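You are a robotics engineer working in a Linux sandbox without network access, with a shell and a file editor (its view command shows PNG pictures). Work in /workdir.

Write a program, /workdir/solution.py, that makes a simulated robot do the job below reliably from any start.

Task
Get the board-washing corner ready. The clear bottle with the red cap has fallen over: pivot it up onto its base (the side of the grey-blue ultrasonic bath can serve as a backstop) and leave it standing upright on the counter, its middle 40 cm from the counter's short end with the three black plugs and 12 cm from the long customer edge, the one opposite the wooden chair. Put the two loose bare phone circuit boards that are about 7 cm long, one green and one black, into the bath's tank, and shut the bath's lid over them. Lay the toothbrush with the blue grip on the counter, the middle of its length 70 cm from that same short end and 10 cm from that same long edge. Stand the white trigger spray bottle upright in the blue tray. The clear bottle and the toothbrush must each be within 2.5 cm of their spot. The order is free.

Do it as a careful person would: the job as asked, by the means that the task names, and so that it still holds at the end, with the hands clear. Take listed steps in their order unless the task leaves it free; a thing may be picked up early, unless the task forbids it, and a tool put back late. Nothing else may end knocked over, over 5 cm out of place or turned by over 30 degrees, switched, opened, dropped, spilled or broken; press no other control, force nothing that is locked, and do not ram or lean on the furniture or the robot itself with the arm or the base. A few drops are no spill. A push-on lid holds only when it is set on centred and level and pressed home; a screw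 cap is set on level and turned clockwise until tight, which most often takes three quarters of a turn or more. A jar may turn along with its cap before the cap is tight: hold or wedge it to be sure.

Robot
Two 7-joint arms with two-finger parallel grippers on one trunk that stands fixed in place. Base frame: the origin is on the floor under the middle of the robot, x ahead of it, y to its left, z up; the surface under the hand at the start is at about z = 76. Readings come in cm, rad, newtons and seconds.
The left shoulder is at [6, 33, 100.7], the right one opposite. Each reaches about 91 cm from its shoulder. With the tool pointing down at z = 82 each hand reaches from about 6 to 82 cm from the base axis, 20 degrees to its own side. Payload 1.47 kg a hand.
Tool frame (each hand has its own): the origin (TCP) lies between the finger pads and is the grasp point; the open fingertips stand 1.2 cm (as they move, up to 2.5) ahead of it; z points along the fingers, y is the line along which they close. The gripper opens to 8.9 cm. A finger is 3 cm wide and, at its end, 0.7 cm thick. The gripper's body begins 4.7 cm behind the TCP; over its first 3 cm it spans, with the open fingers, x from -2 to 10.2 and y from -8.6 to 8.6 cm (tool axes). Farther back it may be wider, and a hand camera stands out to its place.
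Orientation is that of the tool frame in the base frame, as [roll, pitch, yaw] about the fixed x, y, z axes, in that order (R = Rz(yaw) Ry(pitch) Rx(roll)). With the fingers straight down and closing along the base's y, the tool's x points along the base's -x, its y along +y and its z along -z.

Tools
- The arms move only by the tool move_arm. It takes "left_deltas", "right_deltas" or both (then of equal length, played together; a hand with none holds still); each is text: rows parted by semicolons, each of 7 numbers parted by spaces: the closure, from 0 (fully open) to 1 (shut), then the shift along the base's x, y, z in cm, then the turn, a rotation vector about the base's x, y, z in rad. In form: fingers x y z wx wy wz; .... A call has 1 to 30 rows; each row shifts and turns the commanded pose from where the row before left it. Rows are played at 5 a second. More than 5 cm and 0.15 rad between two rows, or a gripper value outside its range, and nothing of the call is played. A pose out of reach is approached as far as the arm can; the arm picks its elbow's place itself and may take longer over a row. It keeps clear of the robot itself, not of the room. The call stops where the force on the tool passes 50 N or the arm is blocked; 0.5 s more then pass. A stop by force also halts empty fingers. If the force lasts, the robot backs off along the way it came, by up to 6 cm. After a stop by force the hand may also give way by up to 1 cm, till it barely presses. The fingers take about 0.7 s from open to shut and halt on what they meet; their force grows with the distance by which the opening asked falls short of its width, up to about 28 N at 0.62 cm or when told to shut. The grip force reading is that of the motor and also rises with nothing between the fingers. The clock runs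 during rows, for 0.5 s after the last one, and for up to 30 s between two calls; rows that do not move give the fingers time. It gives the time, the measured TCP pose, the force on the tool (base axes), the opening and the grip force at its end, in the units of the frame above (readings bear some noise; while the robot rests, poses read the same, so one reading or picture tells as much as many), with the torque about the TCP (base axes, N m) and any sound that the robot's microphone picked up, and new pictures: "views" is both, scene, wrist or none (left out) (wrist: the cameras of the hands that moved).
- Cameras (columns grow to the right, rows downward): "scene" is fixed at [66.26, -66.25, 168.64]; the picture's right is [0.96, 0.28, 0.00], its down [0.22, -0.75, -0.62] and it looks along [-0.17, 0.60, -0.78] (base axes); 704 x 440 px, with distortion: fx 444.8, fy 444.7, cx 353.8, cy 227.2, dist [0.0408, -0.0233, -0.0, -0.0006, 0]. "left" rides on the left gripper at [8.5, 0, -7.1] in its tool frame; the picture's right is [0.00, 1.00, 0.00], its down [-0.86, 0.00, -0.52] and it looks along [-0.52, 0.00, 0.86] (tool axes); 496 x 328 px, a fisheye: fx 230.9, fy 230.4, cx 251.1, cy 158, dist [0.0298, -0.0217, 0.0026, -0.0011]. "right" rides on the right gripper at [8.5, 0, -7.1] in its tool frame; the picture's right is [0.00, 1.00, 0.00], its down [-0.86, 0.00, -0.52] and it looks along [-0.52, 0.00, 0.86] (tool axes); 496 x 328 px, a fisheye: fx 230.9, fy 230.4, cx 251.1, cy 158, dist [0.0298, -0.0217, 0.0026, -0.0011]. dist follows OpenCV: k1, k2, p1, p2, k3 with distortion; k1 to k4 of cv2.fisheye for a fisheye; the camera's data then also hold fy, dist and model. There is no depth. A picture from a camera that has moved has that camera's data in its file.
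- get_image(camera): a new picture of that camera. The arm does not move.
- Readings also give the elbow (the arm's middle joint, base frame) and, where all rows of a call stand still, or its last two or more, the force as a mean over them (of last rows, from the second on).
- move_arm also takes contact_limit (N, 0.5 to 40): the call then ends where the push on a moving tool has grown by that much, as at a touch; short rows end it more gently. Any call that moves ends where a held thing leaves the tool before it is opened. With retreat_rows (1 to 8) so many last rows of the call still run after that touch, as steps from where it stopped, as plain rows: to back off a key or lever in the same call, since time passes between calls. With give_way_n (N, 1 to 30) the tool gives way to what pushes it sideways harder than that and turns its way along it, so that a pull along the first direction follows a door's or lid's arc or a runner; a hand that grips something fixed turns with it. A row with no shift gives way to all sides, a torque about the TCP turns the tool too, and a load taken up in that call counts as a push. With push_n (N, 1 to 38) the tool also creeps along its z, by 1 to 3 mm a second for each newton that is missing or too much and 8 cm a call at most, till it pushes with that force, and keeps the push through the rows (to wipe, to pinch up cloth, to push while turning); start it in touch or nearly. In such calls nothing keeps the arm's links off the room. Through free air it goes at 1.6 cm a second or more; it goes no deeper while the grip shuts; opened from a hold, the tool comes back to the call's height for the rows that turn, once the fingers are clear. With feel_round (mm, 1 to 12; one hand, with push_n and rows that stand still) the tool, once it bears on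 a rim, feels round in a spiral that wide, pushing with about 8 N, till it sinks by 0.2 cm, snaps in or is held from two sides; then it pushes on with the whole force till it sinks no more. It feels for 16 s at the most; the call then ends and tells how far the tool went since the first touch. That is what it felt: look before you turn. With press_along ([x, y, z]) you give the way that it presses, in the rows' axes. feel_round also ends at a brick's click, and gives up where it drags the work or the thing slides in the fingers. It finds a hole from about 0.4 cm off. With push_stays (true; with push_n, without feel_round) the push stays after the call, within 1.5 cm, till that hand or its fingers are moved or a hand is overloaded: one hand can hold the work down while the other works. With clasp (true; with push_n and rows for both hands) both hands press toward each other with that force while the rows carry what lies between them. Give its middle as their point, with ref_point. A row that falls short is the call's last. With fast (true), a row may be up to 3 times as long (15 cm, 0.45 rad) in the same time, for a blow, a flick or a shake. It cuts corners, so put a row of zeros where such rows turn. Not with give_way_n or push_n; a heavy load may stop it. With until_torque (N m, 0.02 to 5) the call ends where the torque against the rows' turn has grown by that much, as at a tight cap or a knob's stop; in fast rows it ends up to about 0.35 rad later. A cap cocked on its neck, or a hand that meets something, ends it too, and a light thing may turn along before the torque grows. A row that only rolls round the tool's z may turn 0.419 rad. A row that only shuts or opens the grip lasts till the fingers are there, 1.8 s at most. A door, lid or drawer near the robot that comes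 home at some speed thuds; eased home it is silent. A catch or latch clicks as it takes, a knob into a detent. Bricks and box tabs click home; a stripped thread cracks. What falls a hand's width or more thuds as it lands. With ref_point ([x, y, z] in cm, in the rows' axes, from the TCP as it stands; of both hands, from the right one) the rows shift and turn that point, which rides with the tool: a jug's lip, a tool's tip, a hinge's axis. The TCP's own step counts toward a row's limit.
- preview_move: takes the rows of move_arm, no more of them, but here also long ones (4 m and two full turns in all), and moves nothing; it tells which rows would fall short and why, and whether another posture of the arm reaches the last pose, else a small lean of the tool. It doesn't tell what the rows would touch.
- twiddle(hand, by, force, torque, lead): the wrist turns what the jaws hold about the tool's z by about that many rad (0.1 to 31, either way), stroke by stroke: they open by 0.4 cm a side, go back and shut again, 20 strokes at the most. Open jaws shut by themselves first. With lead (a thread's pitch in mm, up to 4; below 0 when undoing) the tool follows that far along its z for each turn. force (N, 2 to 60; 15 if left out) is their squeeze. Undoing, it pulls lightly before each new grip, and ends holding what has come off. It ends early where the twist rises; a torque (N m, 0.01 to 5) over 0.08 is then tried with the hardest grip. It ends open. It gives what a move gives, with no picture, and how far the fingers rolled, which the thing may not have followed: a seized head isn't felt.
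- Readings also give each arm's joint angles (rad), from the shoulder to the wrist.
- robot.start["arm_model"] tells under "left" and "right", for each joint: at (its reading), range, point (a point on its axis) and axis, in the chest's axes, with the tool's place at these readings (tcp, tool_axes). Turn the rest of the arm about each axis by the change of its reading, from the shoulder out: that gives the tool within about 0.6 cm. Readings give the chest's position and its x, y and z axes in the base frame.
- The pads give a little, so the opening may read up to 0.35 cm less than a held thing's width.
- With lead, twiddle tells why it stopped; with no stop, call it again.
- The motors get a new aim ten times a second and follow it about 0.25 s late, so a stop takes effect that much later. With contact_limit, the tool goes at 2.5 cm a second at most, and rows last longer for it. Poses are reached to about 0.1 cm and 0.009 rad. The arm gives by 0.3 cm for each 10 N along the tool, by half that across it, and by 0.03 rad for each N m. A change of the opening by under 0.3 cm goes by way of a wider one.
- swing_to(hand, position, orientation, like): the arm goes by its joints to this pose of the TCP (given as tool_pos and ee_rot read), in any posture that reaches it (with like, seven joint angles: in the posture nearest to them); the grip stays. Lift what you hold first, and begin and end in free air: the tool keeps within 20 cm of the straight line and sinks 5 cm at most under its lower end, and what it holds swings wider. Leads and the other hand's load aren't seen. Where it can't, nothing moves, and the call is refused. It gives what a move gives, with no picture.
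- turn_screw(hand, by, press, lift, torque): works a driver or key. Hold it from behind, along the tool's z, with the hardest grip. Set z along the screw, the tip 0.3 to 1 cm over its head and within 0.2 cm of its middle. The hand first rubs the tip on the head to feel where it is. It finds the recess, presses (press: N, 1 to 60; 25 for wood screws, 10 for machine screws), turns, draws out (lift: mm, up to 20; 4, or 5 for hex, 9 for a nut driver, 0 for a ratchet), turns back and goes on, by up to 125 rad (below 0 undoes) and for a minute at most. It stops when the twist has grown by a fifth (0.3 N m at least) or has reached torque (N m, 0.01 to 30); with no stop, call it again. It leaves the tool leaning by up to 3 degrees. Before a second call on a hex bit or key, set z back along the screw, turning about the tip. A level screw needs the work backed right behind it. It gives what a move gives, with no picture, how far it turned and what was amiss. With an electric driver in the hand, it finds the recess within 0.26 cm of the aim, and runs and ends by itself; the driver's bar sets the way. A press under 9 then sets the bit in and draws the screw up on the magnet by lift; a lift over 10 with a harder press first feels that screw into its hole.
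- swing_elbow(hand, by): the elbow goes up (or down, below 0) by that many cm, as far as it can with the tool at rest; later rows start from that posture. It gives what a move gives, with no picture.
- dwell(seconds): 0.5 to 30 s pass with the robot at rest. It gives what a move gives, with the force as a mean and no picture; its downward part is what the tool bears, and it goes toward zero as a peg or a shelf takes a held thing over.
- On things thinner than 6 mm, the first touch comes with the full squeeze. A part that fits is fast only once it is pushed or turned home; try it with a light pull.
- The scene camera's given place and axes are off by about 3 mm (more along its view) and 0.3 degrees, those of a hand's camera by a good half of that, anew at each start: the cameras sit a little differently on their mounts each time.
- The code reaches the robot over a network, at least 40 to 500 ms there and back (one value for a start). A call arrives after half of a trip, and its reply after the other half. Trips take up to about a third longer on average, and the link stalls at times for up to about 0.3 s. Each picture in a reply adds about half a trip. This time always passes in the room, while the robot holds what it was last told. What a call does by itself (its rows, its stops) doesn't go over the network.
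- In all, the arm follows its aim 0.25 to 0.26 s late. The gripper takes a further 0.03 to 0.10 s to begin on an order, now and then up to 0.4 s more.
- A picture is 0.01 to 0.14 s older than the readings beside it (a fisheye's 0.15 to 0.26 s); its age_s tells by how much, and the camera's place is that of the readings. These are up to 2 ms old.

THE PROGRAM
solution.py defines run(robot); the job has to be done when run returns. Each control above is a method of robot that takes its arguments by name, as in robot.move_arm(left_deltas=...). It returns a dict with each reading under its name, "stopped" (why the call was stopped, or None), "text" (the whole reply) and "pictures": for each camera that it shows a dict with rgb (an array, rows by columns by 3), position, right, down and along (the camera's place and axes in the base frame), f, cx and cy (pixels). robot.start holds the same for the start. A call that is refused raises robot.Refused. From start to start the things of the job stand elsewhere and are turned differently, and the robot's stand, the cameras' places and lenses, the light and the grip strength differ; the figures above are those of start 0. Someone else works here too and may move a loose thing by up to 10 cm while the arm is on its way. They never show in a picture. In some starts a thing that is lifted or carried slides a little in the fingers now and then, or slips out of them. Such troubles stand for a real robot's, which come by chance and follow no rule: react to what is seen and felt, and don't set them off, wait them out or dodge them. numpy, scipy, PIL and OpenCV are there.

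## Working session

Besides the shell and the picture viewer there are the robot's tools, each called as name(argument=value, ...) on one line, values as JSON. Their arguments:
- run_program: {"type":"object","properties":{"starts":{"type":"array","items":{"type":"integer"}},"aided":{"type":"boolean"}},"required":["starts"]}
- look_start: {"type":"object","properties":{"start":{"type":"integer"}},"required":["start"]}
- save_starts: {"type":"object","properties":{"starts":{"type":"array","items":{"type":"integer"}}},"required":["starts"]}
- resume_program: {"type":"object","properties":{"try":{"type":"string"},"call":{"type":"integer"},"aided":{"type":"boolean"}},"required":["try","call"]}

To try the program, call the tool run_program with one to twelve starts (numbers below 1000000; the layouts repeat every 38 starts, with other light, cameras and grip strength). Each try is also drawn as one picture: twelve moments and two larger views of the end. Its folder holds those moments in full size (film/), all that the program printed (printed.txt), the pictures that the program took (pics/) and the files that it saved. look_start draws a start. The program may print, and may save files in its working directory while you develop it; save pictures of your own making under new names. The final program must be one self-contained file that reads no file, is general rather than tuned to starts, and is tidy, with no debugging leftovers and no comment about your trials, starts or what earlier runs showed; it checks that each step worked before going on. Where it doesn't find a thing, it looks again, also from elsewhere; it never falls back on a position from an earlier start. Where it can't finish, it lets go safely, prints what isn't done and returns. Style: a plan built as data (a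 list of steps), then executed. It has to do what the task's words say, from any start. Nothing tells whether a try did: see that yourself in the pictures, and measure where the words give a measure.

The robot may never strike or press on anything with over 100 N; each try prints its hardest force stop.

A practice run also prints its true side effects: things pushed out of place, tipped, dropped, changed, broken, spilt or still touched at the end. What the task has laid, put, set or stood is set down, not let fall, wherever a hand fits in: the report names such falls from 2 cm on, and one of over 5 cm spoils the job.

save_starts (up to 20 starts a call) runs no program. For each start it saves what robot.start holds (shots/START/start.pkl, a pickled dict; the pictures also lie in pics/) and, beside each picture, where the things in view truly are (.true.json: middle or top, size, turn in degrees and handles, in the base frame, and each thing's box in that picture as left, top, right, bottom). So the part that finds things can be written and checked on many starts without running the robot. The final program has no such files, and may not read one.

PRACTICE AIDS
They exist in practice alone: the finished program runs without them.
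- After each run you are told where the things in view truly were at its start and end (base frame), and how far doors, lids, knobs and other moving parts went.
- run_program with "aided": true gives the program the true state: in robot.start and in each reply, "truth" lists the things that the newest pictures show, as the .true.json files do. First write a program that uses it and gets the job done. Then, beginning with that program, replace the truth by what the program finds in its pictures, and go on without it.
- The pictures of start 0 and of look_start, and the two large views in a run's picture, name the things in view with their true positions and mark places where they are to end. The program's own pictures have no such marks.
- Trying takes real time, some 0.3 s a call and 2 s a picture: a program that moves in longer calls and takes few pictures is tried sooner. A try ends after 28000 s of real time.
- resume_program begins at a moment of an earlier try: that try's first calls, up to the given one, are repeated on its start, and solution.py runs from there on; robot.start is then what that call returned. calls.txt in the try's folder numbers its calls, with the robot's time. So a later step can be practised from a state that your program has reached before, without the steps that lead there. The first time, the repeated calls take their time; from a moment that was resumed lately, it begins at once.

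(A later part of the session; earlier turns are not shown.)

run_program(starts=[0,11,10], aided=true)

```text
start 0: the program ran to its end; ended at 332 s after 152 calls; force stops 0; side effects: none; picture: runs/010_start0/film.png
truly, at the start (base frame, cm): bath fluid bottle middle [52.3, 18.2, 79.4], turned 92.0 degrees; customer side top [47.5, -28.0, 76.0], turned 90.0 degrees; corroded green phone board middle [44.3, 39.2, 76.1], turned -21.0 degrees; ultrasonic tank top [68.5, 20.0, 81.3], turned 90.0 degrees; bath lid middle [62.2, 20.0, 91.7], turned to 100.0 degrees (shut 0.0, open 100.0); board brush middle [72.5, -15.0, 76.8], turned 82.0 degrees; alcohol spray middle [43.5, -43.8, 89.5], turned 55.0 degrees; blue parts tray top [57.0, -12.0, 76.3], turned 90.0 degrees; lid middle [43.1, 18.2, 78.9], turned 92.0 degrees; blue parts tray middle [57.0, -12.0, 76.8], turned 90.0 degrees; alcohol spray trigger middle [41.4, -46.8, 98.5], turned to -0.0 degrees (shut 0.0, open 20.0); black phone battery middle [66.0, -12.5, 76.3], turned 86.0 degrees; blue phone battery middle [66.5, -2.5, 76.3], turned 104.0 degrees; bath start key middle [71.1, 9.3, 83.1], slid to -0.0 (shut 0.0, open 0.2)
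truly, at the end (base frame, cm): bath fluid bottle middle [46.8, 11.8, 85.9], turned 163.0 degrees; customer side top [47.5, -28.0, 76.0], turned 90.0 degrees; corroded green phone board middle [68.8, 20.0, 81.5], turned 90.0 degrees; corroded black phone board middle [68.8, 20.1, 81.8], turned 90.0 degrees; bath lid middle [69.0, 20.0, 86.3], turned to -0.0 degrees (shut 0.0, open 100.0); board brush middle [45.1, -17.9, 76.8], turned 102.0 degrees; alcohol spray middle [57.0, -12.4, 89.9], turned 90.0 degrees; blue parts tray top [57.0, -12.0, 76.3], turned 90.0 degrees
truly, parts that move: bath lid turns from 0 (shut) to 100 (open) degrees: 100 at the start, -0 to 100 on the way, -0 at the end; alcohol spray trigger turns from 0 (shut) to 20 (open) degrees: -0 at the start, -0 to -0 on the way, -0 at the end; bath start key slides from 0 (shut) to 2 (open) mm: -0 at the start, -0 to -0 on the way, -0 at the end; warmer key slides from 0 (shut) to 2 (open) mm: -0 at the start, -0 to -0 on the way, -0 at the end; tweezer leg turns from 0 (shut) to 3 (open) degrees: -0 at the start, -0 to -0 on the way, -0 at the end
1.3] w 3.21 lim   
    #133 mo r t292 [45.38, -20.37, 84.37] F [0.01, 0.14, 0.1] q [-1.2  0.1  1.5  2.4 -0.2  0.7 -1.3] w 3.21 lim   
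      [look 19]
== stand the spray bottle in the tray (real 492 s)
    #134 mo r t294 [45.38, -20.38, 84.37] F [-0.07, 0.14, 0.11] q [-1.2  0.1  1.5  2.4 -0.2  0.7 -1.3] w 8.88 lim   
    #135 mo r t298 [51.97, -11.96, 114.17] F [0.3, -0.1, 0.3] q [-1.9  0.2  2.5  1.9 -0.4  1.2  0.7] w 8.88 lim   
    #136 mo r t300 [51.96, -11.97, 114.15] F [0.08, -0.02, 0.01] q [-1.9  0.2  2.5  1.9 -0.4  1.2  0.7] w 8.88 lim   
      [look 20]
    #137 mo r t301 [51.96, -11.97, 114.15] F [-0.04, 0.12, -0.01] q [-1.9  0.2  2.5  1.9 -0.4  1.2  0.7] w 6.39 lim   
    #138 mo r t304 [43.75, -43.27, 110.52] F [0.3, -0.1, 0.5] q [-2.   0.7  2.2  1.9 -0.6  1.7 -0.7] w 6.39 lim   
    #139 mo r t305 [43.75, -43.27, 110.51] F [-0.21, 0.16, -0.36] q [-2.   0.7  2.2  1.9 -0.6  1.7 -0.7] w 6.39 lim   
      [look 21]
    #140 preview every row is in reach
    #141 mo r t307 [43.72, -43.53, 110.98] F [-0.4, -0.1, 0.5] q [-2.   0.7  2.2  1.9 -0.6  1.7 -0.7] w 6.39 lim   
    #142 mo r t311 [43.81, -43.56, 101.97] F [-0.2, 0.1, 0.6] q [-2.   0.8  2.1  2.1 -0.7  1.5 -0.6] w 6.39 lim 3  
    #143 mo r t314 [43.79, -43.53, 101.98] F [-0.26, 0.22, 0.1] q [-2.   0.8  2.1  2.1 -0.7  1.5 -0.6] w 2.39 lim   
    #144 mo r t316 [43.73, -43.52, 105.14] F [-0.5, 0.1, -8.7] q [-2.   0.8  2.1  2.1 -0.6  1.6 -0.7] w 2.39 lim   
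    #145 mo r t320 [56.99, -11.98, 105.19] F [-0.6, 0.5, -8.3] q [-0.5  0.6  1.3  1.4 -0.6  1.5 -0.8] w 2.39 lim   
    #146 mo r t322 [57.02, -11.99, 102.76] F [-0.1, 0.1, -8.2] q [-0.6  0.6  1.3  1.5 -0.6  1.5 -0.8] w 2.39 lim 3.5  
    #147 mo r t323 [57.04, -11.95, 102.39] F [-0.5, -0.5, -5.8] q [-0.6  0.6  1.3  1.5 -0.6  1.5 -0.8] w 2.39 lim 3.5 TOUCH 
    #148 mo r t325 [57.04, -11.95, 102.38] F [0.16, -0.06, -0.67] q [-0.6  0.6  1.3  1.5 -0.6  1.5 -0.8] w 6.35 lim   
    #149 mo r t327 [56.98, -12.05, 108.31] F [-0.1, -0.2, -0.7] q [-0.5  0.6  1.3  1.3 -0.5  1.6 -0.9] w 6.35 lim   
    #150 mo r t328 [56.99, -12.06, 108.3] F [-0.18, -0.14, 0.16] q [-0.5  0.6  1.3  1.3 -0.5  1.6 -0.9] w 6.35 lim   
      [look 22]
== draw the left arm back (real 543 s)
== draw the right arm back (real 543 s)
    #151 mo r t329 [54.04, -13.01, 114.05] F [-0.1, 0.9, 0.3] q [-0.6  0.5  1.4  1.3 -0.5  1.7 -0.9] w 6.35 lim   
    #152 sw r t332 [25.96, -59.99, 117.98] F [-0.2, -0.5, 0.2] q [-0.9 -0.4 -0.   1.8 -0.   1.7 -0.1] w 6.35 lim   
All steps are done.

start 11: the program ran to its end; ended at 344 s after 154 calls; force stops 0; side effects: none; picture: runs/010_start11/film.png
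truly, at the start (base frame, cm): bath fluid bottle middle [47.8, 29.9, 79.2], turned 90.0 degrees; customer side top [42.5, -18.0, 76.0], turned 90.0 degrees; corroded green phone board middle [51.8, 36.8, 76.1], turned 164.0 degrees; ultrasonic tank top [63.5, 30.0, 81.3], turned 90.0 degrees; corroded black phone board middle [33.5, 39.5, 76.1], turned -136.0 degrees; bath lid middle [57.2, 30.0, 91.7], turned to 100.0 degrees (shut 0.0, open 100.0); board brush middle [67.5, -5.0, 76.8], turned 82.0 degrees; alcohol spray middle [52.2, -52.8, 89.5], turned -129.0 degrees; blue parts tray top [50.2, -3.7, 76.3], turned 79.0 degrees; lid middle [38.6, 29.9, 79.1], turned 90.0 degrees; bath start key middle [66.1, 19.3, 83.1], slid to -0.0 (shut 0.0, open 0.2); ultrasonic bath middle [63.5, 27.3, 80.9], turned 90.0 degrees; blue parts tray middle [50.2, -3.7, 76.8], turned 79.0 degrees
truly, at the end (base frame, cm): bath fluid bottle middle [42.0, 21.9, 85.9], turned 4.0 degrees; customer side top [42.5, -18.0, 76.0], turned 90.0 degrees; corroded green phone board middle [63.7, 30.1, 81.8], turned 90.0 degrees; bath lid middle [64.0, 30.0, 86.3], turned to -0.0 degrees (shut 0.0, open 100.0); board brush middle [40.1, -7.8, 76.8], turned 82.0 degrees; alcohol spray middle [50.3, -3.3, 89.9], turned -101.0 degrees; blue parts tray top [50.2, -3.7, 76.3], turned 79.0 degrees
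truly, parts that move: bath lid turns from 0 (shut) to 100 (open) degrees: 100 at the start, -0 to 100 on the way, -0 at the end; bath start key slides from 0 (shut) to 2 (open) mm: -0 at the start, -0 to -0 on the way, -0 at the end; alcohol spray trigger turns from 0 (shut) to 20 (open) degrees: -0 at the start, -0 to -0 on the way, -0 at the end; warmer key slides from 0 (shut) to 2 (open) mm: -0 at the start, -0 to -0 on the way, -0 at the end; tweezer leg turns from 0 (shut) to 3 (open) degrees: -0 at the start, -0 to -0 on the way, -0 at the end; fan key slides from 0 (shut) to 2 (open) mm: -0 at the start, -0 to -0 on the way, -0 at the end
0.8  2.4  0.   0.7 -0.8] w 3.19 lim   
    #135 mo r t301 [39.82, -10.26, 84.49] F [-0.42, -0.14, 0.01] q [-0.2 -0.   0.8  2.4  0.   0.7 -0.8] w 3.19 lim   
      [look 19]
== stand the spray bottle in the tray (real 507 s)
    #136 mo r t302 [39.82, -10.26, 84.49] F [-0.07, 0.07, -0.04] q [-0.2 -0.   0.8  2.4  0.   0.7 -0.8] w 8.87 lim   
    #137 mo r t306 [45.2, -3.77, 113.68] F [-0.2, 0.4, 0.1] q [-0.5 -0.5  1.   1.9  0.2  1.2  0.5] w 8.87 lim   
    #138 mo r t307 [45.19, -3.79, 113.67] F [0.24, 0.0, 0.01] q [-0.5 -0.5  1.   1.9  0.2  1.2  0.5] w 8.87 lim   
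      [look 20]
    #139 mo r t309 [45.19, -3.78, 113.67] F [-0.29, -0.24, 0.16] q [-0.5 -0.5  1.   1.9  0.2  1.2  0.5] w 6.4 lim   
    #140 mo r t313 [51.69, -53.01, 110.98] F [0.1, 0.1, -0.1] q [-1.2  0.1  0.8  1.5 -0.1  1.5  1.9] w 6.4 lim   
    #141 mo r t314 [51.72, -53.0, 110.99] F [0.05, 0.05, -0.12] q [-1.2  0.1  0.8  1.5 -0.1  1.5  1.9] w 6.4 lim   
      [look 21]
    #142 preview every row is in reach
    #143 mo r t316 [51.86, -53.16, 111.03] F [-0.1, 0.1, 0.4] q [-1.1  0.1  0.8  1.5 -0.1  1.5  1.9] w 6.4 lim   
    #144 mo r t320 [51.91, -53.19, 101.84] F [0.3, -1.0, -0.7] q [-1.1  0.1  0.8  1.8 -0.1  1.3  1.9] w 6.4 lim 3  
    #145 mo r t323 [51.9, -53.17, 101.84] F [-0.21, 0.36, 0.01] q [-1.1  0.1  0.8  1.8 -0.1  1.3  1.9] w 2.39 lim   
    #146 mo r t325 [51.95, -53.24, 105.11] F [-0.5, 0.5, -8.3] q [-1.1  0.1  0.8  1.7 -0.1  1.4  1.9] w 2.39 lim   
    #147 mo r t331 [50.14, -3.87, 105.04] F [-0.7, -0.7, -7.6] q [-0.4  0.4  1.2  1.6 -0.4  1.4  2.6] w 2.39 lim   
    #148 mo r t332 [50.27, -3.59, 103.01] F [-0.9, -0.1, -8.5] q [-0.4  0.4  1.2  1.6 -0.4  1.4  2.6] w 2.39 lim 3.5  
    #149 mo r t334 [50.27, -3.56, 102.22] F [0.7, -0.1, -6.0] q [-0.4  0.4  1.2  1.6 -0.4  1.4  2.6] w 2.39 lim 3.5 TOUCH 
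    #150 mo r t336 [50.27, -3.57, 102.22] F [-0.1, 0.16, -1.19] q [-0.4  0.4  1.2  1.6 -0.4  1.4  2.6] w 6.39 lim   
    #151 mo r t338 [50.23, -3.8, 108.22] F [-0.5, 1.4, -0.9] q [-0.4  0.4  1.2  1.5 -0.4  1.5  2.6] w 6.39 lim   
    #152 mo r t339 [50.22, -3.79, 108.21] F [-0.02, 0.0, -0.2] q [-0.4  0.4  1.2  1.5 -0.4  1.5  2.6] w 6.39 lim   
      [look 22]
== draw the left arm back (real 562 s)
== draw the right arm back (real 562 s)
    #153 mo r t340 [49.38, -4.42, 114.04] F [-0.4, -0.3, 1.1] q [-0.3  0.4  1.2  1.3 -0.4  1.7  2.6] w 6.39 lim   
    #154 sw r t344 [25.93, -60.0, 117.94] F [0.5, 0.3, -0.4] q [-0.9 -0.4 -0.   1.8 -0.   1.7 -0. ] w 6.39 lim   
All steps are done.

start 10: the program ran to its end; ended at 410 s after 187 calls; force stops 0; side effects: none; picture: runs/010_start10/film.png
truly, at the start (base frame, cm): bath fluid bottle middle [62.8, 24.9, 79.2], turned 90.0 degrees; customer side top [57.5, -23.0, 76.0], turned 90.0 degrees; corroded green phone board middle [67.6, 32.6, 76.1], turned 83.0 degrees; ultrasonic tank top [78.5, 25.0, 81.3], turned 90.0 degrees; corroded black phone board middle [61.7, 48.1, 76.1], turned 7.0 degrees; bath lid middle [72.2, 25.0, 91.7], turned to 100.0 degrees (shut 0.0, open 100.0); board brush middle [82.5, -10.0, 76.8], turned 82.0 degrees; alcohol spray middle [50.5, -61.0, 89.5], turned -122.0 degrees; blue parts tray top [66.7, -5.2, 76.3], turned -78.0 degrees; lid middle [53.6, 24.9, 79.1], turned 90.0 degrees
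truly, at the end (base frame, cm): bath fluid bottle middle [57.2, 17.0, 85.9], turned -156.0 degrees; customer side top [57.5, -23.0, 76.0], turned 90.0 degrees; corroded green phone board middle [79.6, 25.1, 81.8], turned -90.0 degrees; corroded black phone board middle [79.5, 24.8, 81.5], turned 90.0 degrees; bath lid middle [79.0, 25.0, 86.3], turned to -0.0 degrees (shut 0.0, open 100.0); board brush middle [54.9, -12.9, 76.8], turned 102.0 degrees; alcohol spray middle [66.4, -4.9, 89.9], turned -78.0 degrees; blue parts tray top [66.7, -5.2, 76.3], turned -78.0 degrees
truly, parts that move: bath lid turns from 0 (shut) to 100 (open) degrees: 100 at the start, -0 to 100 on the way, -0 at the end; alcohol spray trigger turns from 0 (shut) to 20 (open) degrees: -0 at the start, -0 to -0 on the way, -0 at the end; bath start key slides from 0 (shut) to 2 (open) mm: -0 at the start, -0 to -0 on the way, -0 at the end; warmer key slides from 0 (shut) to 2 (open) mm: -0 at the start, -0 to -0 on the way, -0 at the end; tweezer leg turns from 0 (shut) to 3 (open) degrees: -0 at the start, -0 to -0 on the way, -0 at the end
1  0.4  0.7 -2. ] w 3.19 lim   
      [look 22]
== stand the spray bottle in the tray (real 599 s)
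    #168 mo r t366 [55.26, -15.39, 84.86] F [0.07, 0.23, -0.1] q [-0.6  0.4  0.8  2.1  0.4  0.7 -2. ] w 8.88 lim   
    #169 mo r t370 [43.1, -4.98, 114.06] F [0.3, 0.3, -0.1] q [-0.6 -1.2  1.   2.3  0.8  0.9  0.1] w 8.88 lim   
    #170 mo r t371 [43.15, -4.99, 114.01] F [-0.21, -0.07, 0.13] q [-0.6 -1.2  1.   2.3  0.8  0.9  0.1] w 8.88 lim   
      [look 23]
    #171 mo r t373 [43.15, -4.98, 114.01] F [0.09, 0.05, -0.31] q [-0.6 -1.2  1.   2.3  0.8  0.9  0.1] w 6.39 lim   
    #172 mo r t379 [47.77, -65.31, 109.4] F [0.0, 1.0, -0.4] q [-1.3  0.3  0.6  1.4  0.3  1.6  1.3] w 6.39 lim   
    #173 mo r t380 [47.76, -65.35, 109.46] F [0.14, 0.02, 0.16] q [-1.3  0.3  0.6  1.4  0.3  1.6  1.3] w 6.39 lim   
      [look 24]
    #174 preview every row is in reach
    #175 mo r t381 [47.94, -65.21, 109.75] F [-0.5, -0.1, -0.2] q [-1.3  0.3  0.6  1.4  0.3  1.6  1.3] w 6.39 lim   
    #176 mo r t385 [50.57, -61.36, 102.07] F [-0.5, 0.1, -0.6] q [-1.3  0.3  0.6  1.7  0.4  1.4  1.3] w 6.39 lim 3  
    #177 mo r t388 [50.54, -61.36, 102.09] F [-0.43, 0.02, 0.07] q [-1.3  0.3  0.6  1.7  0.4  1.4  1.3] w 2.39 lim   
    #178 mo r t390 [50.2, -61.58, 105.03] F [-0.2, 0.0, -7.5] q [-1.3  0.3  0.6  1.6  0.4  1.4  1.3] w 2.39 lim   
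    #179 mo r t396 [67.06, -5.18, 105.01] F [0.0, -1.6, -7.2] q [-0.1  0.8  0.8  0.9 -0.   1.5  1.8] w 2.39 lim   
    #180 mo r t397 [66.99, -5.05, 104.99] F [-0.16, -0.58, -7.93] q [-0.1  0.8  0.8  0.9 -0.   1.5  1.8] w 2.39 lim   
    #181 mo r t399 [66.55, -5.22, 102.93] F [0.1, -0.1, -6.6] q [-0.2  0.8  0.8  1.  -0.1  1.4  1.8] w 2.39 lim 3.5  
    #182 mo r t400 [66.63, -5.16, 102.48] F [-0.3, 0.4, -5.9] q [-0.2  0.8  0.8  1.  -0.   1.4  1.8] w 2.39 lim 3.5 TOUCH 
    #183 mo r t402 [66.48, -5.13, 102.48] F [-0.07, -0.12, -1.2] q [-0.2  0.8  0.8  1.  -0.   1.4  1.8] w 6.34 lim   
    #184 mo r t404 [66.95, -5.38, 108.1] F [-0.4, -0.3, 0.6] q [-0.   0.9  0.8  0.7 -0.1  1.6  1.8] w 6.34 lim   
    #185 mo r t404 [66.95, -5.39, 108.1] F [-0.16, 0.0, 0.18] q [-0.   0.9  0.8  0.7 -0.1  1.6  1.8] w 6.34 lim   
      [look 25]
== draw the left arm back (real 667 s)
== draw the right arm back (real 667 s)
    #186 mo r t407 [53.23, -11.52, 114.0] F [-0.4, -0.5, 0.3] q [-0.5  0.2  0.9  1.4  0.2  1.5  1.7] w 6.34 lim   
    #187 sw r t410 [25.94, -59.98, 118.02] F [-0.5, 0.6, -0.5] q [-1.  -0.4  0.   1.8  0.   1.7 -0.1] w 6.34 lim   
All steps are done.
```

```bash
cd /workdir && ls -la . src dev runs && wc -l src/*.py dev/*.py
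```

```text
.:
total 96
drwxr-xr-x  9 agent agent  4096 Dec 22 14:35 .
drwxr-xr-x 22 root  root   4096 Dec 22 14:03 ..
drwxr-xr-x  3 agent agent  4096 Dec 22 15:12 dev
drwxr-xr-x  2 agent agent  4096 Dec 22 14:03 pics
drwxr-xr-x 12 agent agent  4096 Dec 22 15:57 runs
drwxr-xr-x 40 agent agent  4096 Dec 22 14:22 shots
-rw-r--r--  1 agent agent 56590 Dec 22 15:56 solution.py
drwxr-xr-x  2 agent agent  4096 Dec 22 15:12 src
drwxr-xr-x  3 agent agent  4096 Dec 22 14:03 start0
drwxr-xr-x  2 agent agent  4096 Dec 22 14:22 v

dev:
total 108
drwxr-xr-x 3 agent agent  4096 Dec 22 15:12 .
drwxr-xr-x 9 agent agent  4096 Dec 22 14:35 ..
drwxr-xr-x 2 agent agent  4096 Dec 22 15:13 __pycache__
-rw-r--r-- 1 agent agent  5205 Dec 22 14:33 base.py
-rw-r--r-- 1 agent agent   374 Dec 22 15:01 build.py
-rw-r--r-- 1 agent agent  1520 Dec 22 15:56 dbg.py
-rw-r--r-- 1 agent agent  2686 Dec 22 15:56 feas.py
-rw-r--r-- 1 agent agent  2684 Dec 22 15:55 hook.py
-rw-r--r-- 1 agent agent  1305 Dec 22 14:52 kin.py
-rw-r--r-- 1 agent agent   822 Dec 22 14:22 mont.py
-rw-r--r-- 1 agent agent 53891 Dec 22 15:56 prog.py
-rw-r--r-- 1 agent agent   697 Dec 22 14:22 tab.py
-rw-r--r-- 1 agent agent  1852 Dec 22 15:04 world.py

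runs:
total 48
drwxr-xr-x 12 agent agent 4096 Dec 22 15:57 .
drwxr-xr-x  9 agent agent 4096 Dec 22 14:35 ..
drwxr-xr-x  4 agent agent 4096 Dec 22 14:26 003_start0
drwxr-xr-x  4 agent agent 4096 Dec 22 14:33 004_start0
drwxr-xr-x  4 agent agent 4096 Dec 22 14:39 005_start0
drwxr-xr-x  4 agent agent 4096 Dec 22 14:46 006_start0
drwxr-xr-x  4 agent agent 4096 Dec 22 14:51 007_start10
drwxr-xr-x  4 agent agent 4096 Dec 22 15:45 008_start0
drwxr-xr-x  3 agent agent 4096 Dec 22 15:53 009_start0
drwxr-xr-x  4 agent agent 4096 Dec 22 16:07 010_start0
drwxr-xr-x  4 agent agent 4096 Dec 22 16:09 010_start10
drwxr-xr-x  4 agent agent 4096 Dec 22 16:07 010_start11

src:
total 76
drwxr-xr-x 2 agent agent  4096 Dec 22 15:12 .
drwxr-xr-x 9 agent agent  4096 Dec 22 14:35 ..
-rw-r--r-- 1 agent agent  3357 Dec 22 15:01 10_geometry.py
-rw-r--r-- 1 agent agent  7375 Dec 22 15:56 20_shapes.py
-rw-r--r-- 1 agent agent 11541 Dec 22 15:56 30_planning.py
-rw-r--r-- 1 agent agent 12129 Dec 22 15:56 35_options.py
-rw-r--r-- 1 agent agent  4279 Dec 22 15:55 40_rig.py
-rw-r--r-- 1 agent agent   225 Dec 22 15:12 50_vision.py
-rw-r--r-- 1 agent agent 12880 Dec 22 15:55 70_job.py
-rw-r--r-- 1 agent agent  2105 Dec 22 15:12 80_plan.py
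   109 src/10_geometry.py
   156 src/20_shapes.py
   239 src/30_planning.py
   230 src/35_options.py
    88 src/40_rig.py
    12 src/50_vision.py
   285 src/70_job.py
    51 src/80_plan.py
    87 dev/base.py
     8 dev/build.py
    22 dev/dbg.py
    54 dev/feas.py
    43 dev/hook.py
    22 dev/kin.py
    17 dev/mont.py
  1170 dev/prog.py
    12 dev/tab.py
    38 dev/world.py
  2643 total
```

```bash
cd /workdir && cat src/10_geometry.py src/20_shapes.py
```

```text
"""Get the board-washing corner ready.

PLAN, at the end of the file, lists the steps. Each step finds its thing in the pictures, searches
for a way that the arm can follow clear of everything else, looks again from close by, acts, and
checks the result. Lengths are in cm and angles in degrees unless a name says otherwise.
"""
import heapq
from dataclasses import dataclass, field
from functools import cache, partial
from itertools import product
from typing import Callable, NamedTuple

import cv2
import numpy as np
from scipy.optimize import minimize
from scipy.spatial.transform import Rotation

# ------------------------------------------------------------------------------------ geometry

X, Y, UP = np.eye(3)
TOP = 76.0                                  # height of the counter
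HANDS = ("left", "right")


class Trouble(Exception):
    """A step can't go on as planned."""


def unit(vector):
    return vector / np.linalg.norm(vector, axis=-1, keepdims=True)


def turn(axis, degrees):
    return Rotation.from_rotvec(np.radians(degrees) * np.asarray(axis, float)).as_matrix()


def heading(vector):
    return np.degrees(np.arctan2(vector[1], vector[0]))


def wrapped(degrees):
    return (degrees + 180) % 360 - 180


def apart(a, b):
    """Level distance between points."""
    return np.linalg.norm((np.asarray(a) - b)[..., :2], axis=-1)


class Pose(NamedTuple):
    p: np.ndarray
    R: np.ndarray

    @property
    def yaw(self):
        return heading(self.R[:, 0])

    def at(self, local):
        return self.p + np.asarray(local, float) @ self.R.T

    def local(self, points):
        return (np.asarray(points, float) - self.p) @ self.R

    def times(self, other):
        return Pose(self.at(other.p), self.R @ other.R)

    def inverse(self):
        return Pose(-self.p @ self.R, self.R.T)

    def shifted(self, shift):
        return Pose(self.p + shift, self.R)

    def raised(self, by):
        return self.shifted(by * UP)

    def backed(self, by):
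        return self.shifted(-by * self.R[:, 2])

    def offset(self, other):
        """Shift and rotation vector (rad) that lead from this pose to the other."""
        return other.p - self.p, Rotation.from_matrix(other.R @ self.R.T).as_rotvec()

    def near(self, other, cm, degrees):
        shift, spin = self.offset(other)
        return np.linalg.norm(shift) < cm and np.linalg.norm(spin) < np.radians(degrees)


def level(point, yaw=0.0):
    """The pose of a thing that rests on the counter under the point."""
    return Pose(np.array([point[0], point[1], TOP]), turn(UP, yaw))


def downward(yaw, pitch=0.0, roll=0.0):
    """Tool axes with the camera side toward yaw; pitch leans the fingertips toward that side."""
    return turn(UP, yaw) @ turn(X, roll) @ turn(Y, -pitch) @ np.diag([1.0, -1.0, -1.0])


def between(poses, step, step_rad):
    """Positions and axes along the straight lines through the poses, without the first."""
    points, axes = [], []
    for a, b in zip(poses, poses[1:]):
        shift, spin = a.offset(b)
        count = int(max(np.linalg.norm(shift) / step, np.linalg.norm(spin) / step_rad)) + 1
        part = np.arange(1, count + 1)[:, None] / count
        points.append(a.p + part * shift)
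        axes.append(Rotation.from_rotvec(part * spin).as_matrix() @ a.R)
    return np.concatenate(points), np.concatenate(axes)


# -------------------------------------------------------------------------------------- shapes
# A shape is a list of rounded boxes (middle, half sizes of the core, radius) in a thing's frame.
# The counter's frame starts at the corner of the customer edge and the end with the plugs; its x
# leads away from the customer edge and its y off the end, so the counter lies at y < 0.

BOTTLE_SPOT = (12.0, -40.0, 0.0)
BRUSH_SPOT = (10.0, -70.0, 0.0)
BOARDS = ("green board", "black board")

CAP_HEIGHT = 19.05                          # of the cap's middle over the bottle's base
BOTTLE_RADIUS = 3.25
BOTTLE_WEIGHT = 2.6                         # N
HEEL = 0.8                                  # rounding of the edge of the bottle's base
BOARD_LENGTH = 7.2
TANK_FLOOR = 5.3
HINGE = np.array([-5.2, 0.0, 10.1])         # the lid's, in the bath's frame
LID_OPEN = 100.0
LID_SKIN = 0.3                              # the lid's outer face over its hinge
TRAY_FLOOR = 0.35
SHOULDERS = np.array([[6, 33, 100.7], [6, -33, 100.7]])
HEAD_HEIGHT = 25.9                          # where the sprayer's head is held


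def block(low, high):
    low, high = np.array(low, float), np.array(high, float)
    return (low + high) / 2, (high - low) / 2, 0.0


def rod(low, high, radius):
    return *block(low, high)[:2], radius


def ball(middle, radius):
    return rod(middle, middle, radius)


SHAPES = {
    "counter": [block((0, -160, -30), (80, 0, 0)),
                block((29, -160, 0), (80, -46, 2.5))],              # small things lying about
    "fixtures": [block((27, -3.7, 0), (60, 0, 17.3)),               # socket board
                 block((29.5, -8.5, 7), (55, -3.7, 15)),            # plugs
                 block((31, -24, 0), (34, -4, 4)),                  # cord
                 block((48.5, -39, 0), (60, -15, 9.5)),             # warmer
                 block((42, -104, 0), (66, -86, 9)),                # soldering stand
                 block((26, -160, 0), (60, -136, 14)),              # meter and its stand
                 block((-60, -165, 0), (80, -160, 120))],           # wall
    "bath": [block((-5.2, -7.8, 0), (-3.6, 7.8, 9.8)), block((3.6, -7.8, 0), (5.2, 7.8, 9.8)),
             block((-5.2, -7.8, 0), (5.2, -6.4, 9.8)), block((-5.2, 6.4, 0), (5.2, 7.8, 9.8)),
             block((-5.2, -13.6, 0), (5.2, -7.8, 7.4))],
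    "lid": [block((0, -7.8, -0.2), (10.4, 7.8, 0.3)), block((8.3, -2.9, 0), (9.3, 2.9, 2.6))],
    "bottle": [rod((-1, -1, 2.3), (1, 1, 9.5), 2.2), ball((0, 0, 12.8), 2.9),
               rod((0, 0, 15.5), (0, 0, 18.8), 1.9)],
    "board": [block((-3.6, -2.2, 0), (3.6, 2.2, 0.3))],
    "brush": [rod((-8.8, 0, 0.8), (8.8, 0, 0.8), 0.8)],
    "tray": [block((-8, -5, 0), (8, 5, 1.6))],
    "sprayer": [rod((-2.8, -0.6, 2.3), (2.8, 0.6, 11), 2.3), rod((-1, 0, 15), (1, 0, 15), 2.4),
                rod((0, 0, 17), (0, 0, 22), 1.6), rod((-5, -0.4, 23.6), (3, 0.4, 26), 1.0),
                rod((-4.2, 0, 20.2), (-4.2, 0, 23), 0.7)],
    "robot": [block((-15, -48, 66), (17, 48, 75)), rod((-12, 0, 75), (-12, 0, 200), 4),
              *(rod(shoulder - 25 * UP, shoulder, 6.5) for shoulder in SHOULDERS)],
}
SHAPES.update(dict.fromkeys(BOARDS, SHAPES["board"]))

WIDEST = 8.9
PAD_RADIUS = 0.38
LENS = np.array([8.5, 0, -7.1])             # the hand's camera in the tool frame
CLEAR_RAY = np.array([-0.39, 0, 0.92])      # a line of sight that passes the fingers
PALM = [rod((-1.1, -4.2, -9.3), (2.0, 4.2, -5.7), 1.0), rod((-1.1, -2.2, -13.5), (1.3, 2.2, -11.5), 2.6),
        rod((0, 0, -23), (0, 0, -17), 4.4), rod((-5.35, -1.7, -11.65), (-5.35, 1.7, -8.65), 0.35),
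        ball((9.3, 0, -8.3), 1.9), ball((7, 0, -10.2), 0.9), ball((5.3, 0, -11.4), 0.9)]


def spheres(shape, pose=None):
    """Rows of x, y, z, radius that fill the shape."""
    rows = []
    for middle, half, radius in shape:
        ticks = [np.linspace(-h, h, int(np.ceil(h / 1.25)) + 1) for h in half]
        rows += [(*(middle + offset), radius) for offset in product(*ticks)]
    rows = np.array(rows)
    if pose is not None:
        rows[:, :3] = pose.at(rows[:, :3])
    return rows


def fingertip(opening):
    """How far the fingertips stand ahead of the TCP."""
    return np.interp(opening, [0, 1.8, 3.6, 4.9, 6.2, 7.6, 8.9], [2.45, 2.5, 2.44, 2.3, 2.08, 1.71, 1.24])


def mirrored(rows):
    return np.vstack([rows, rows * [1, -1, 1, 1]])


@cache
def finger_spheres(opening):
    y, z = opening / 2, fingertip(opening)
    return mirrored(spheres([rod((-1.17, y + PAD_RADIUS, z - 3.7), (1.17, y + PAD_RADIUS, z - PAD_RADIUS), PAD_RADIUS),
                             rod((-0.6, y + 0.85, z - 3.4), (0.6, y + 0.85, z - 1.4), 0.42)]))


@cache
def palm_spheres(opening):
    y, z = opening / 2, fingertip(opening)
    links = [rod((-0.7, y + 0.7, z - 4.7), (0.7, y + 0.7, z - 4.7), 0.8),
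             rod((-0.5, y + 2.0, z - 6.2), (0.5, y + 2.0, z - 6.2), 0.85),
             ball((0, y + 3.3, z - 8.0), 0.95), ball((0, y / 2 + 4.2, z / 2 - 8.5), 0.9)]
    return np.vstack([mirrored(spheres(links)), spheres(PALM)])


def underside(rows, axes):
    """Height of the lowest point of spheres in the tool frame, over the TCP."""
    return np.min(rows[:, :3] @ axes[2] - rows[:, 3])


def resting(point, axes, opening):
    """The tool pose whose fingertips stand astride the point, their lowest corner at its height."""
    corner = np.array([-1.17 * np.tanh(15 * axes[2, 0]), 0, fingertip(opening) - PAD_RADIUS])
    place = point - axes @ corner
    place[2] = point[2] - underside(finger_spheres(opening), axes)
    return Pose(place, axes)


def lid_pose(bath, degrees):
    return bath.times(Pose(HINGE, turn(Y, -degrees)))


class Solids:
    """The shapes of things at their poses, ready for distance queries."""

    def __init__(self, poses):
        boxes = [(name, pose, *box) for name, pose in poses.items() for box in SHAPES[name]]
        self.names = np.array([box[0] for box in boxes])
        self.axes = np.array([pose.R for _, pose, *_ in boxes])
        self.middles = np.array([pose.at(middle) for _, pose, middle, *_ in boxes])
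        self.halves = np.array([box[3] for box in boxes])
        self.radii = np.array([box[4] for box in boxes])

    def gaps(self, points, without=(), within=12.0):
        """Distance from each point to the nearest solid, at most `within`."""
        flat = points.reshape(-1, 3)
        extents = np.einsum("mij,mj->mi", np.abs(self.axes), self.halves) + self.radii[:, None] + within
        close = ((self.middles + extents > flat.min(0)) & (self.middles - extents < flat.max(0))).all(1)
        least = np.full(len(flat), within)
        for i in np.flatnonzero(close & ~np.isin(self.names, without)):
            x, y, z = np.abs(self.axes[i].T @ (flat - self.middles[i]).T) - self.halves[i][:, None]
            outside = np.sqrt(np.maximum(x, 0) ** 2 + np.maximum(y, 0) ** 2 + np.maximum(z, 0) ** 2)
            inside = np.minimum(np.maximum(np.maximum(x, y), z), 0)
            least = np.minimum(least, outside + inside - self.radii[i])
        return least.reshape(points.shape[:-1])

    def clearance(self, rows, points, axes, without):
        """Least distance of spheres in the tool frame as the tool runs through the poses."""
        middles = points[:, None] + rows[:, :3] @ axes.transpose(0, 2, 1)
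        return np.min(self.gaps(middles, without, within=8.0) - rows[:, 3])
```

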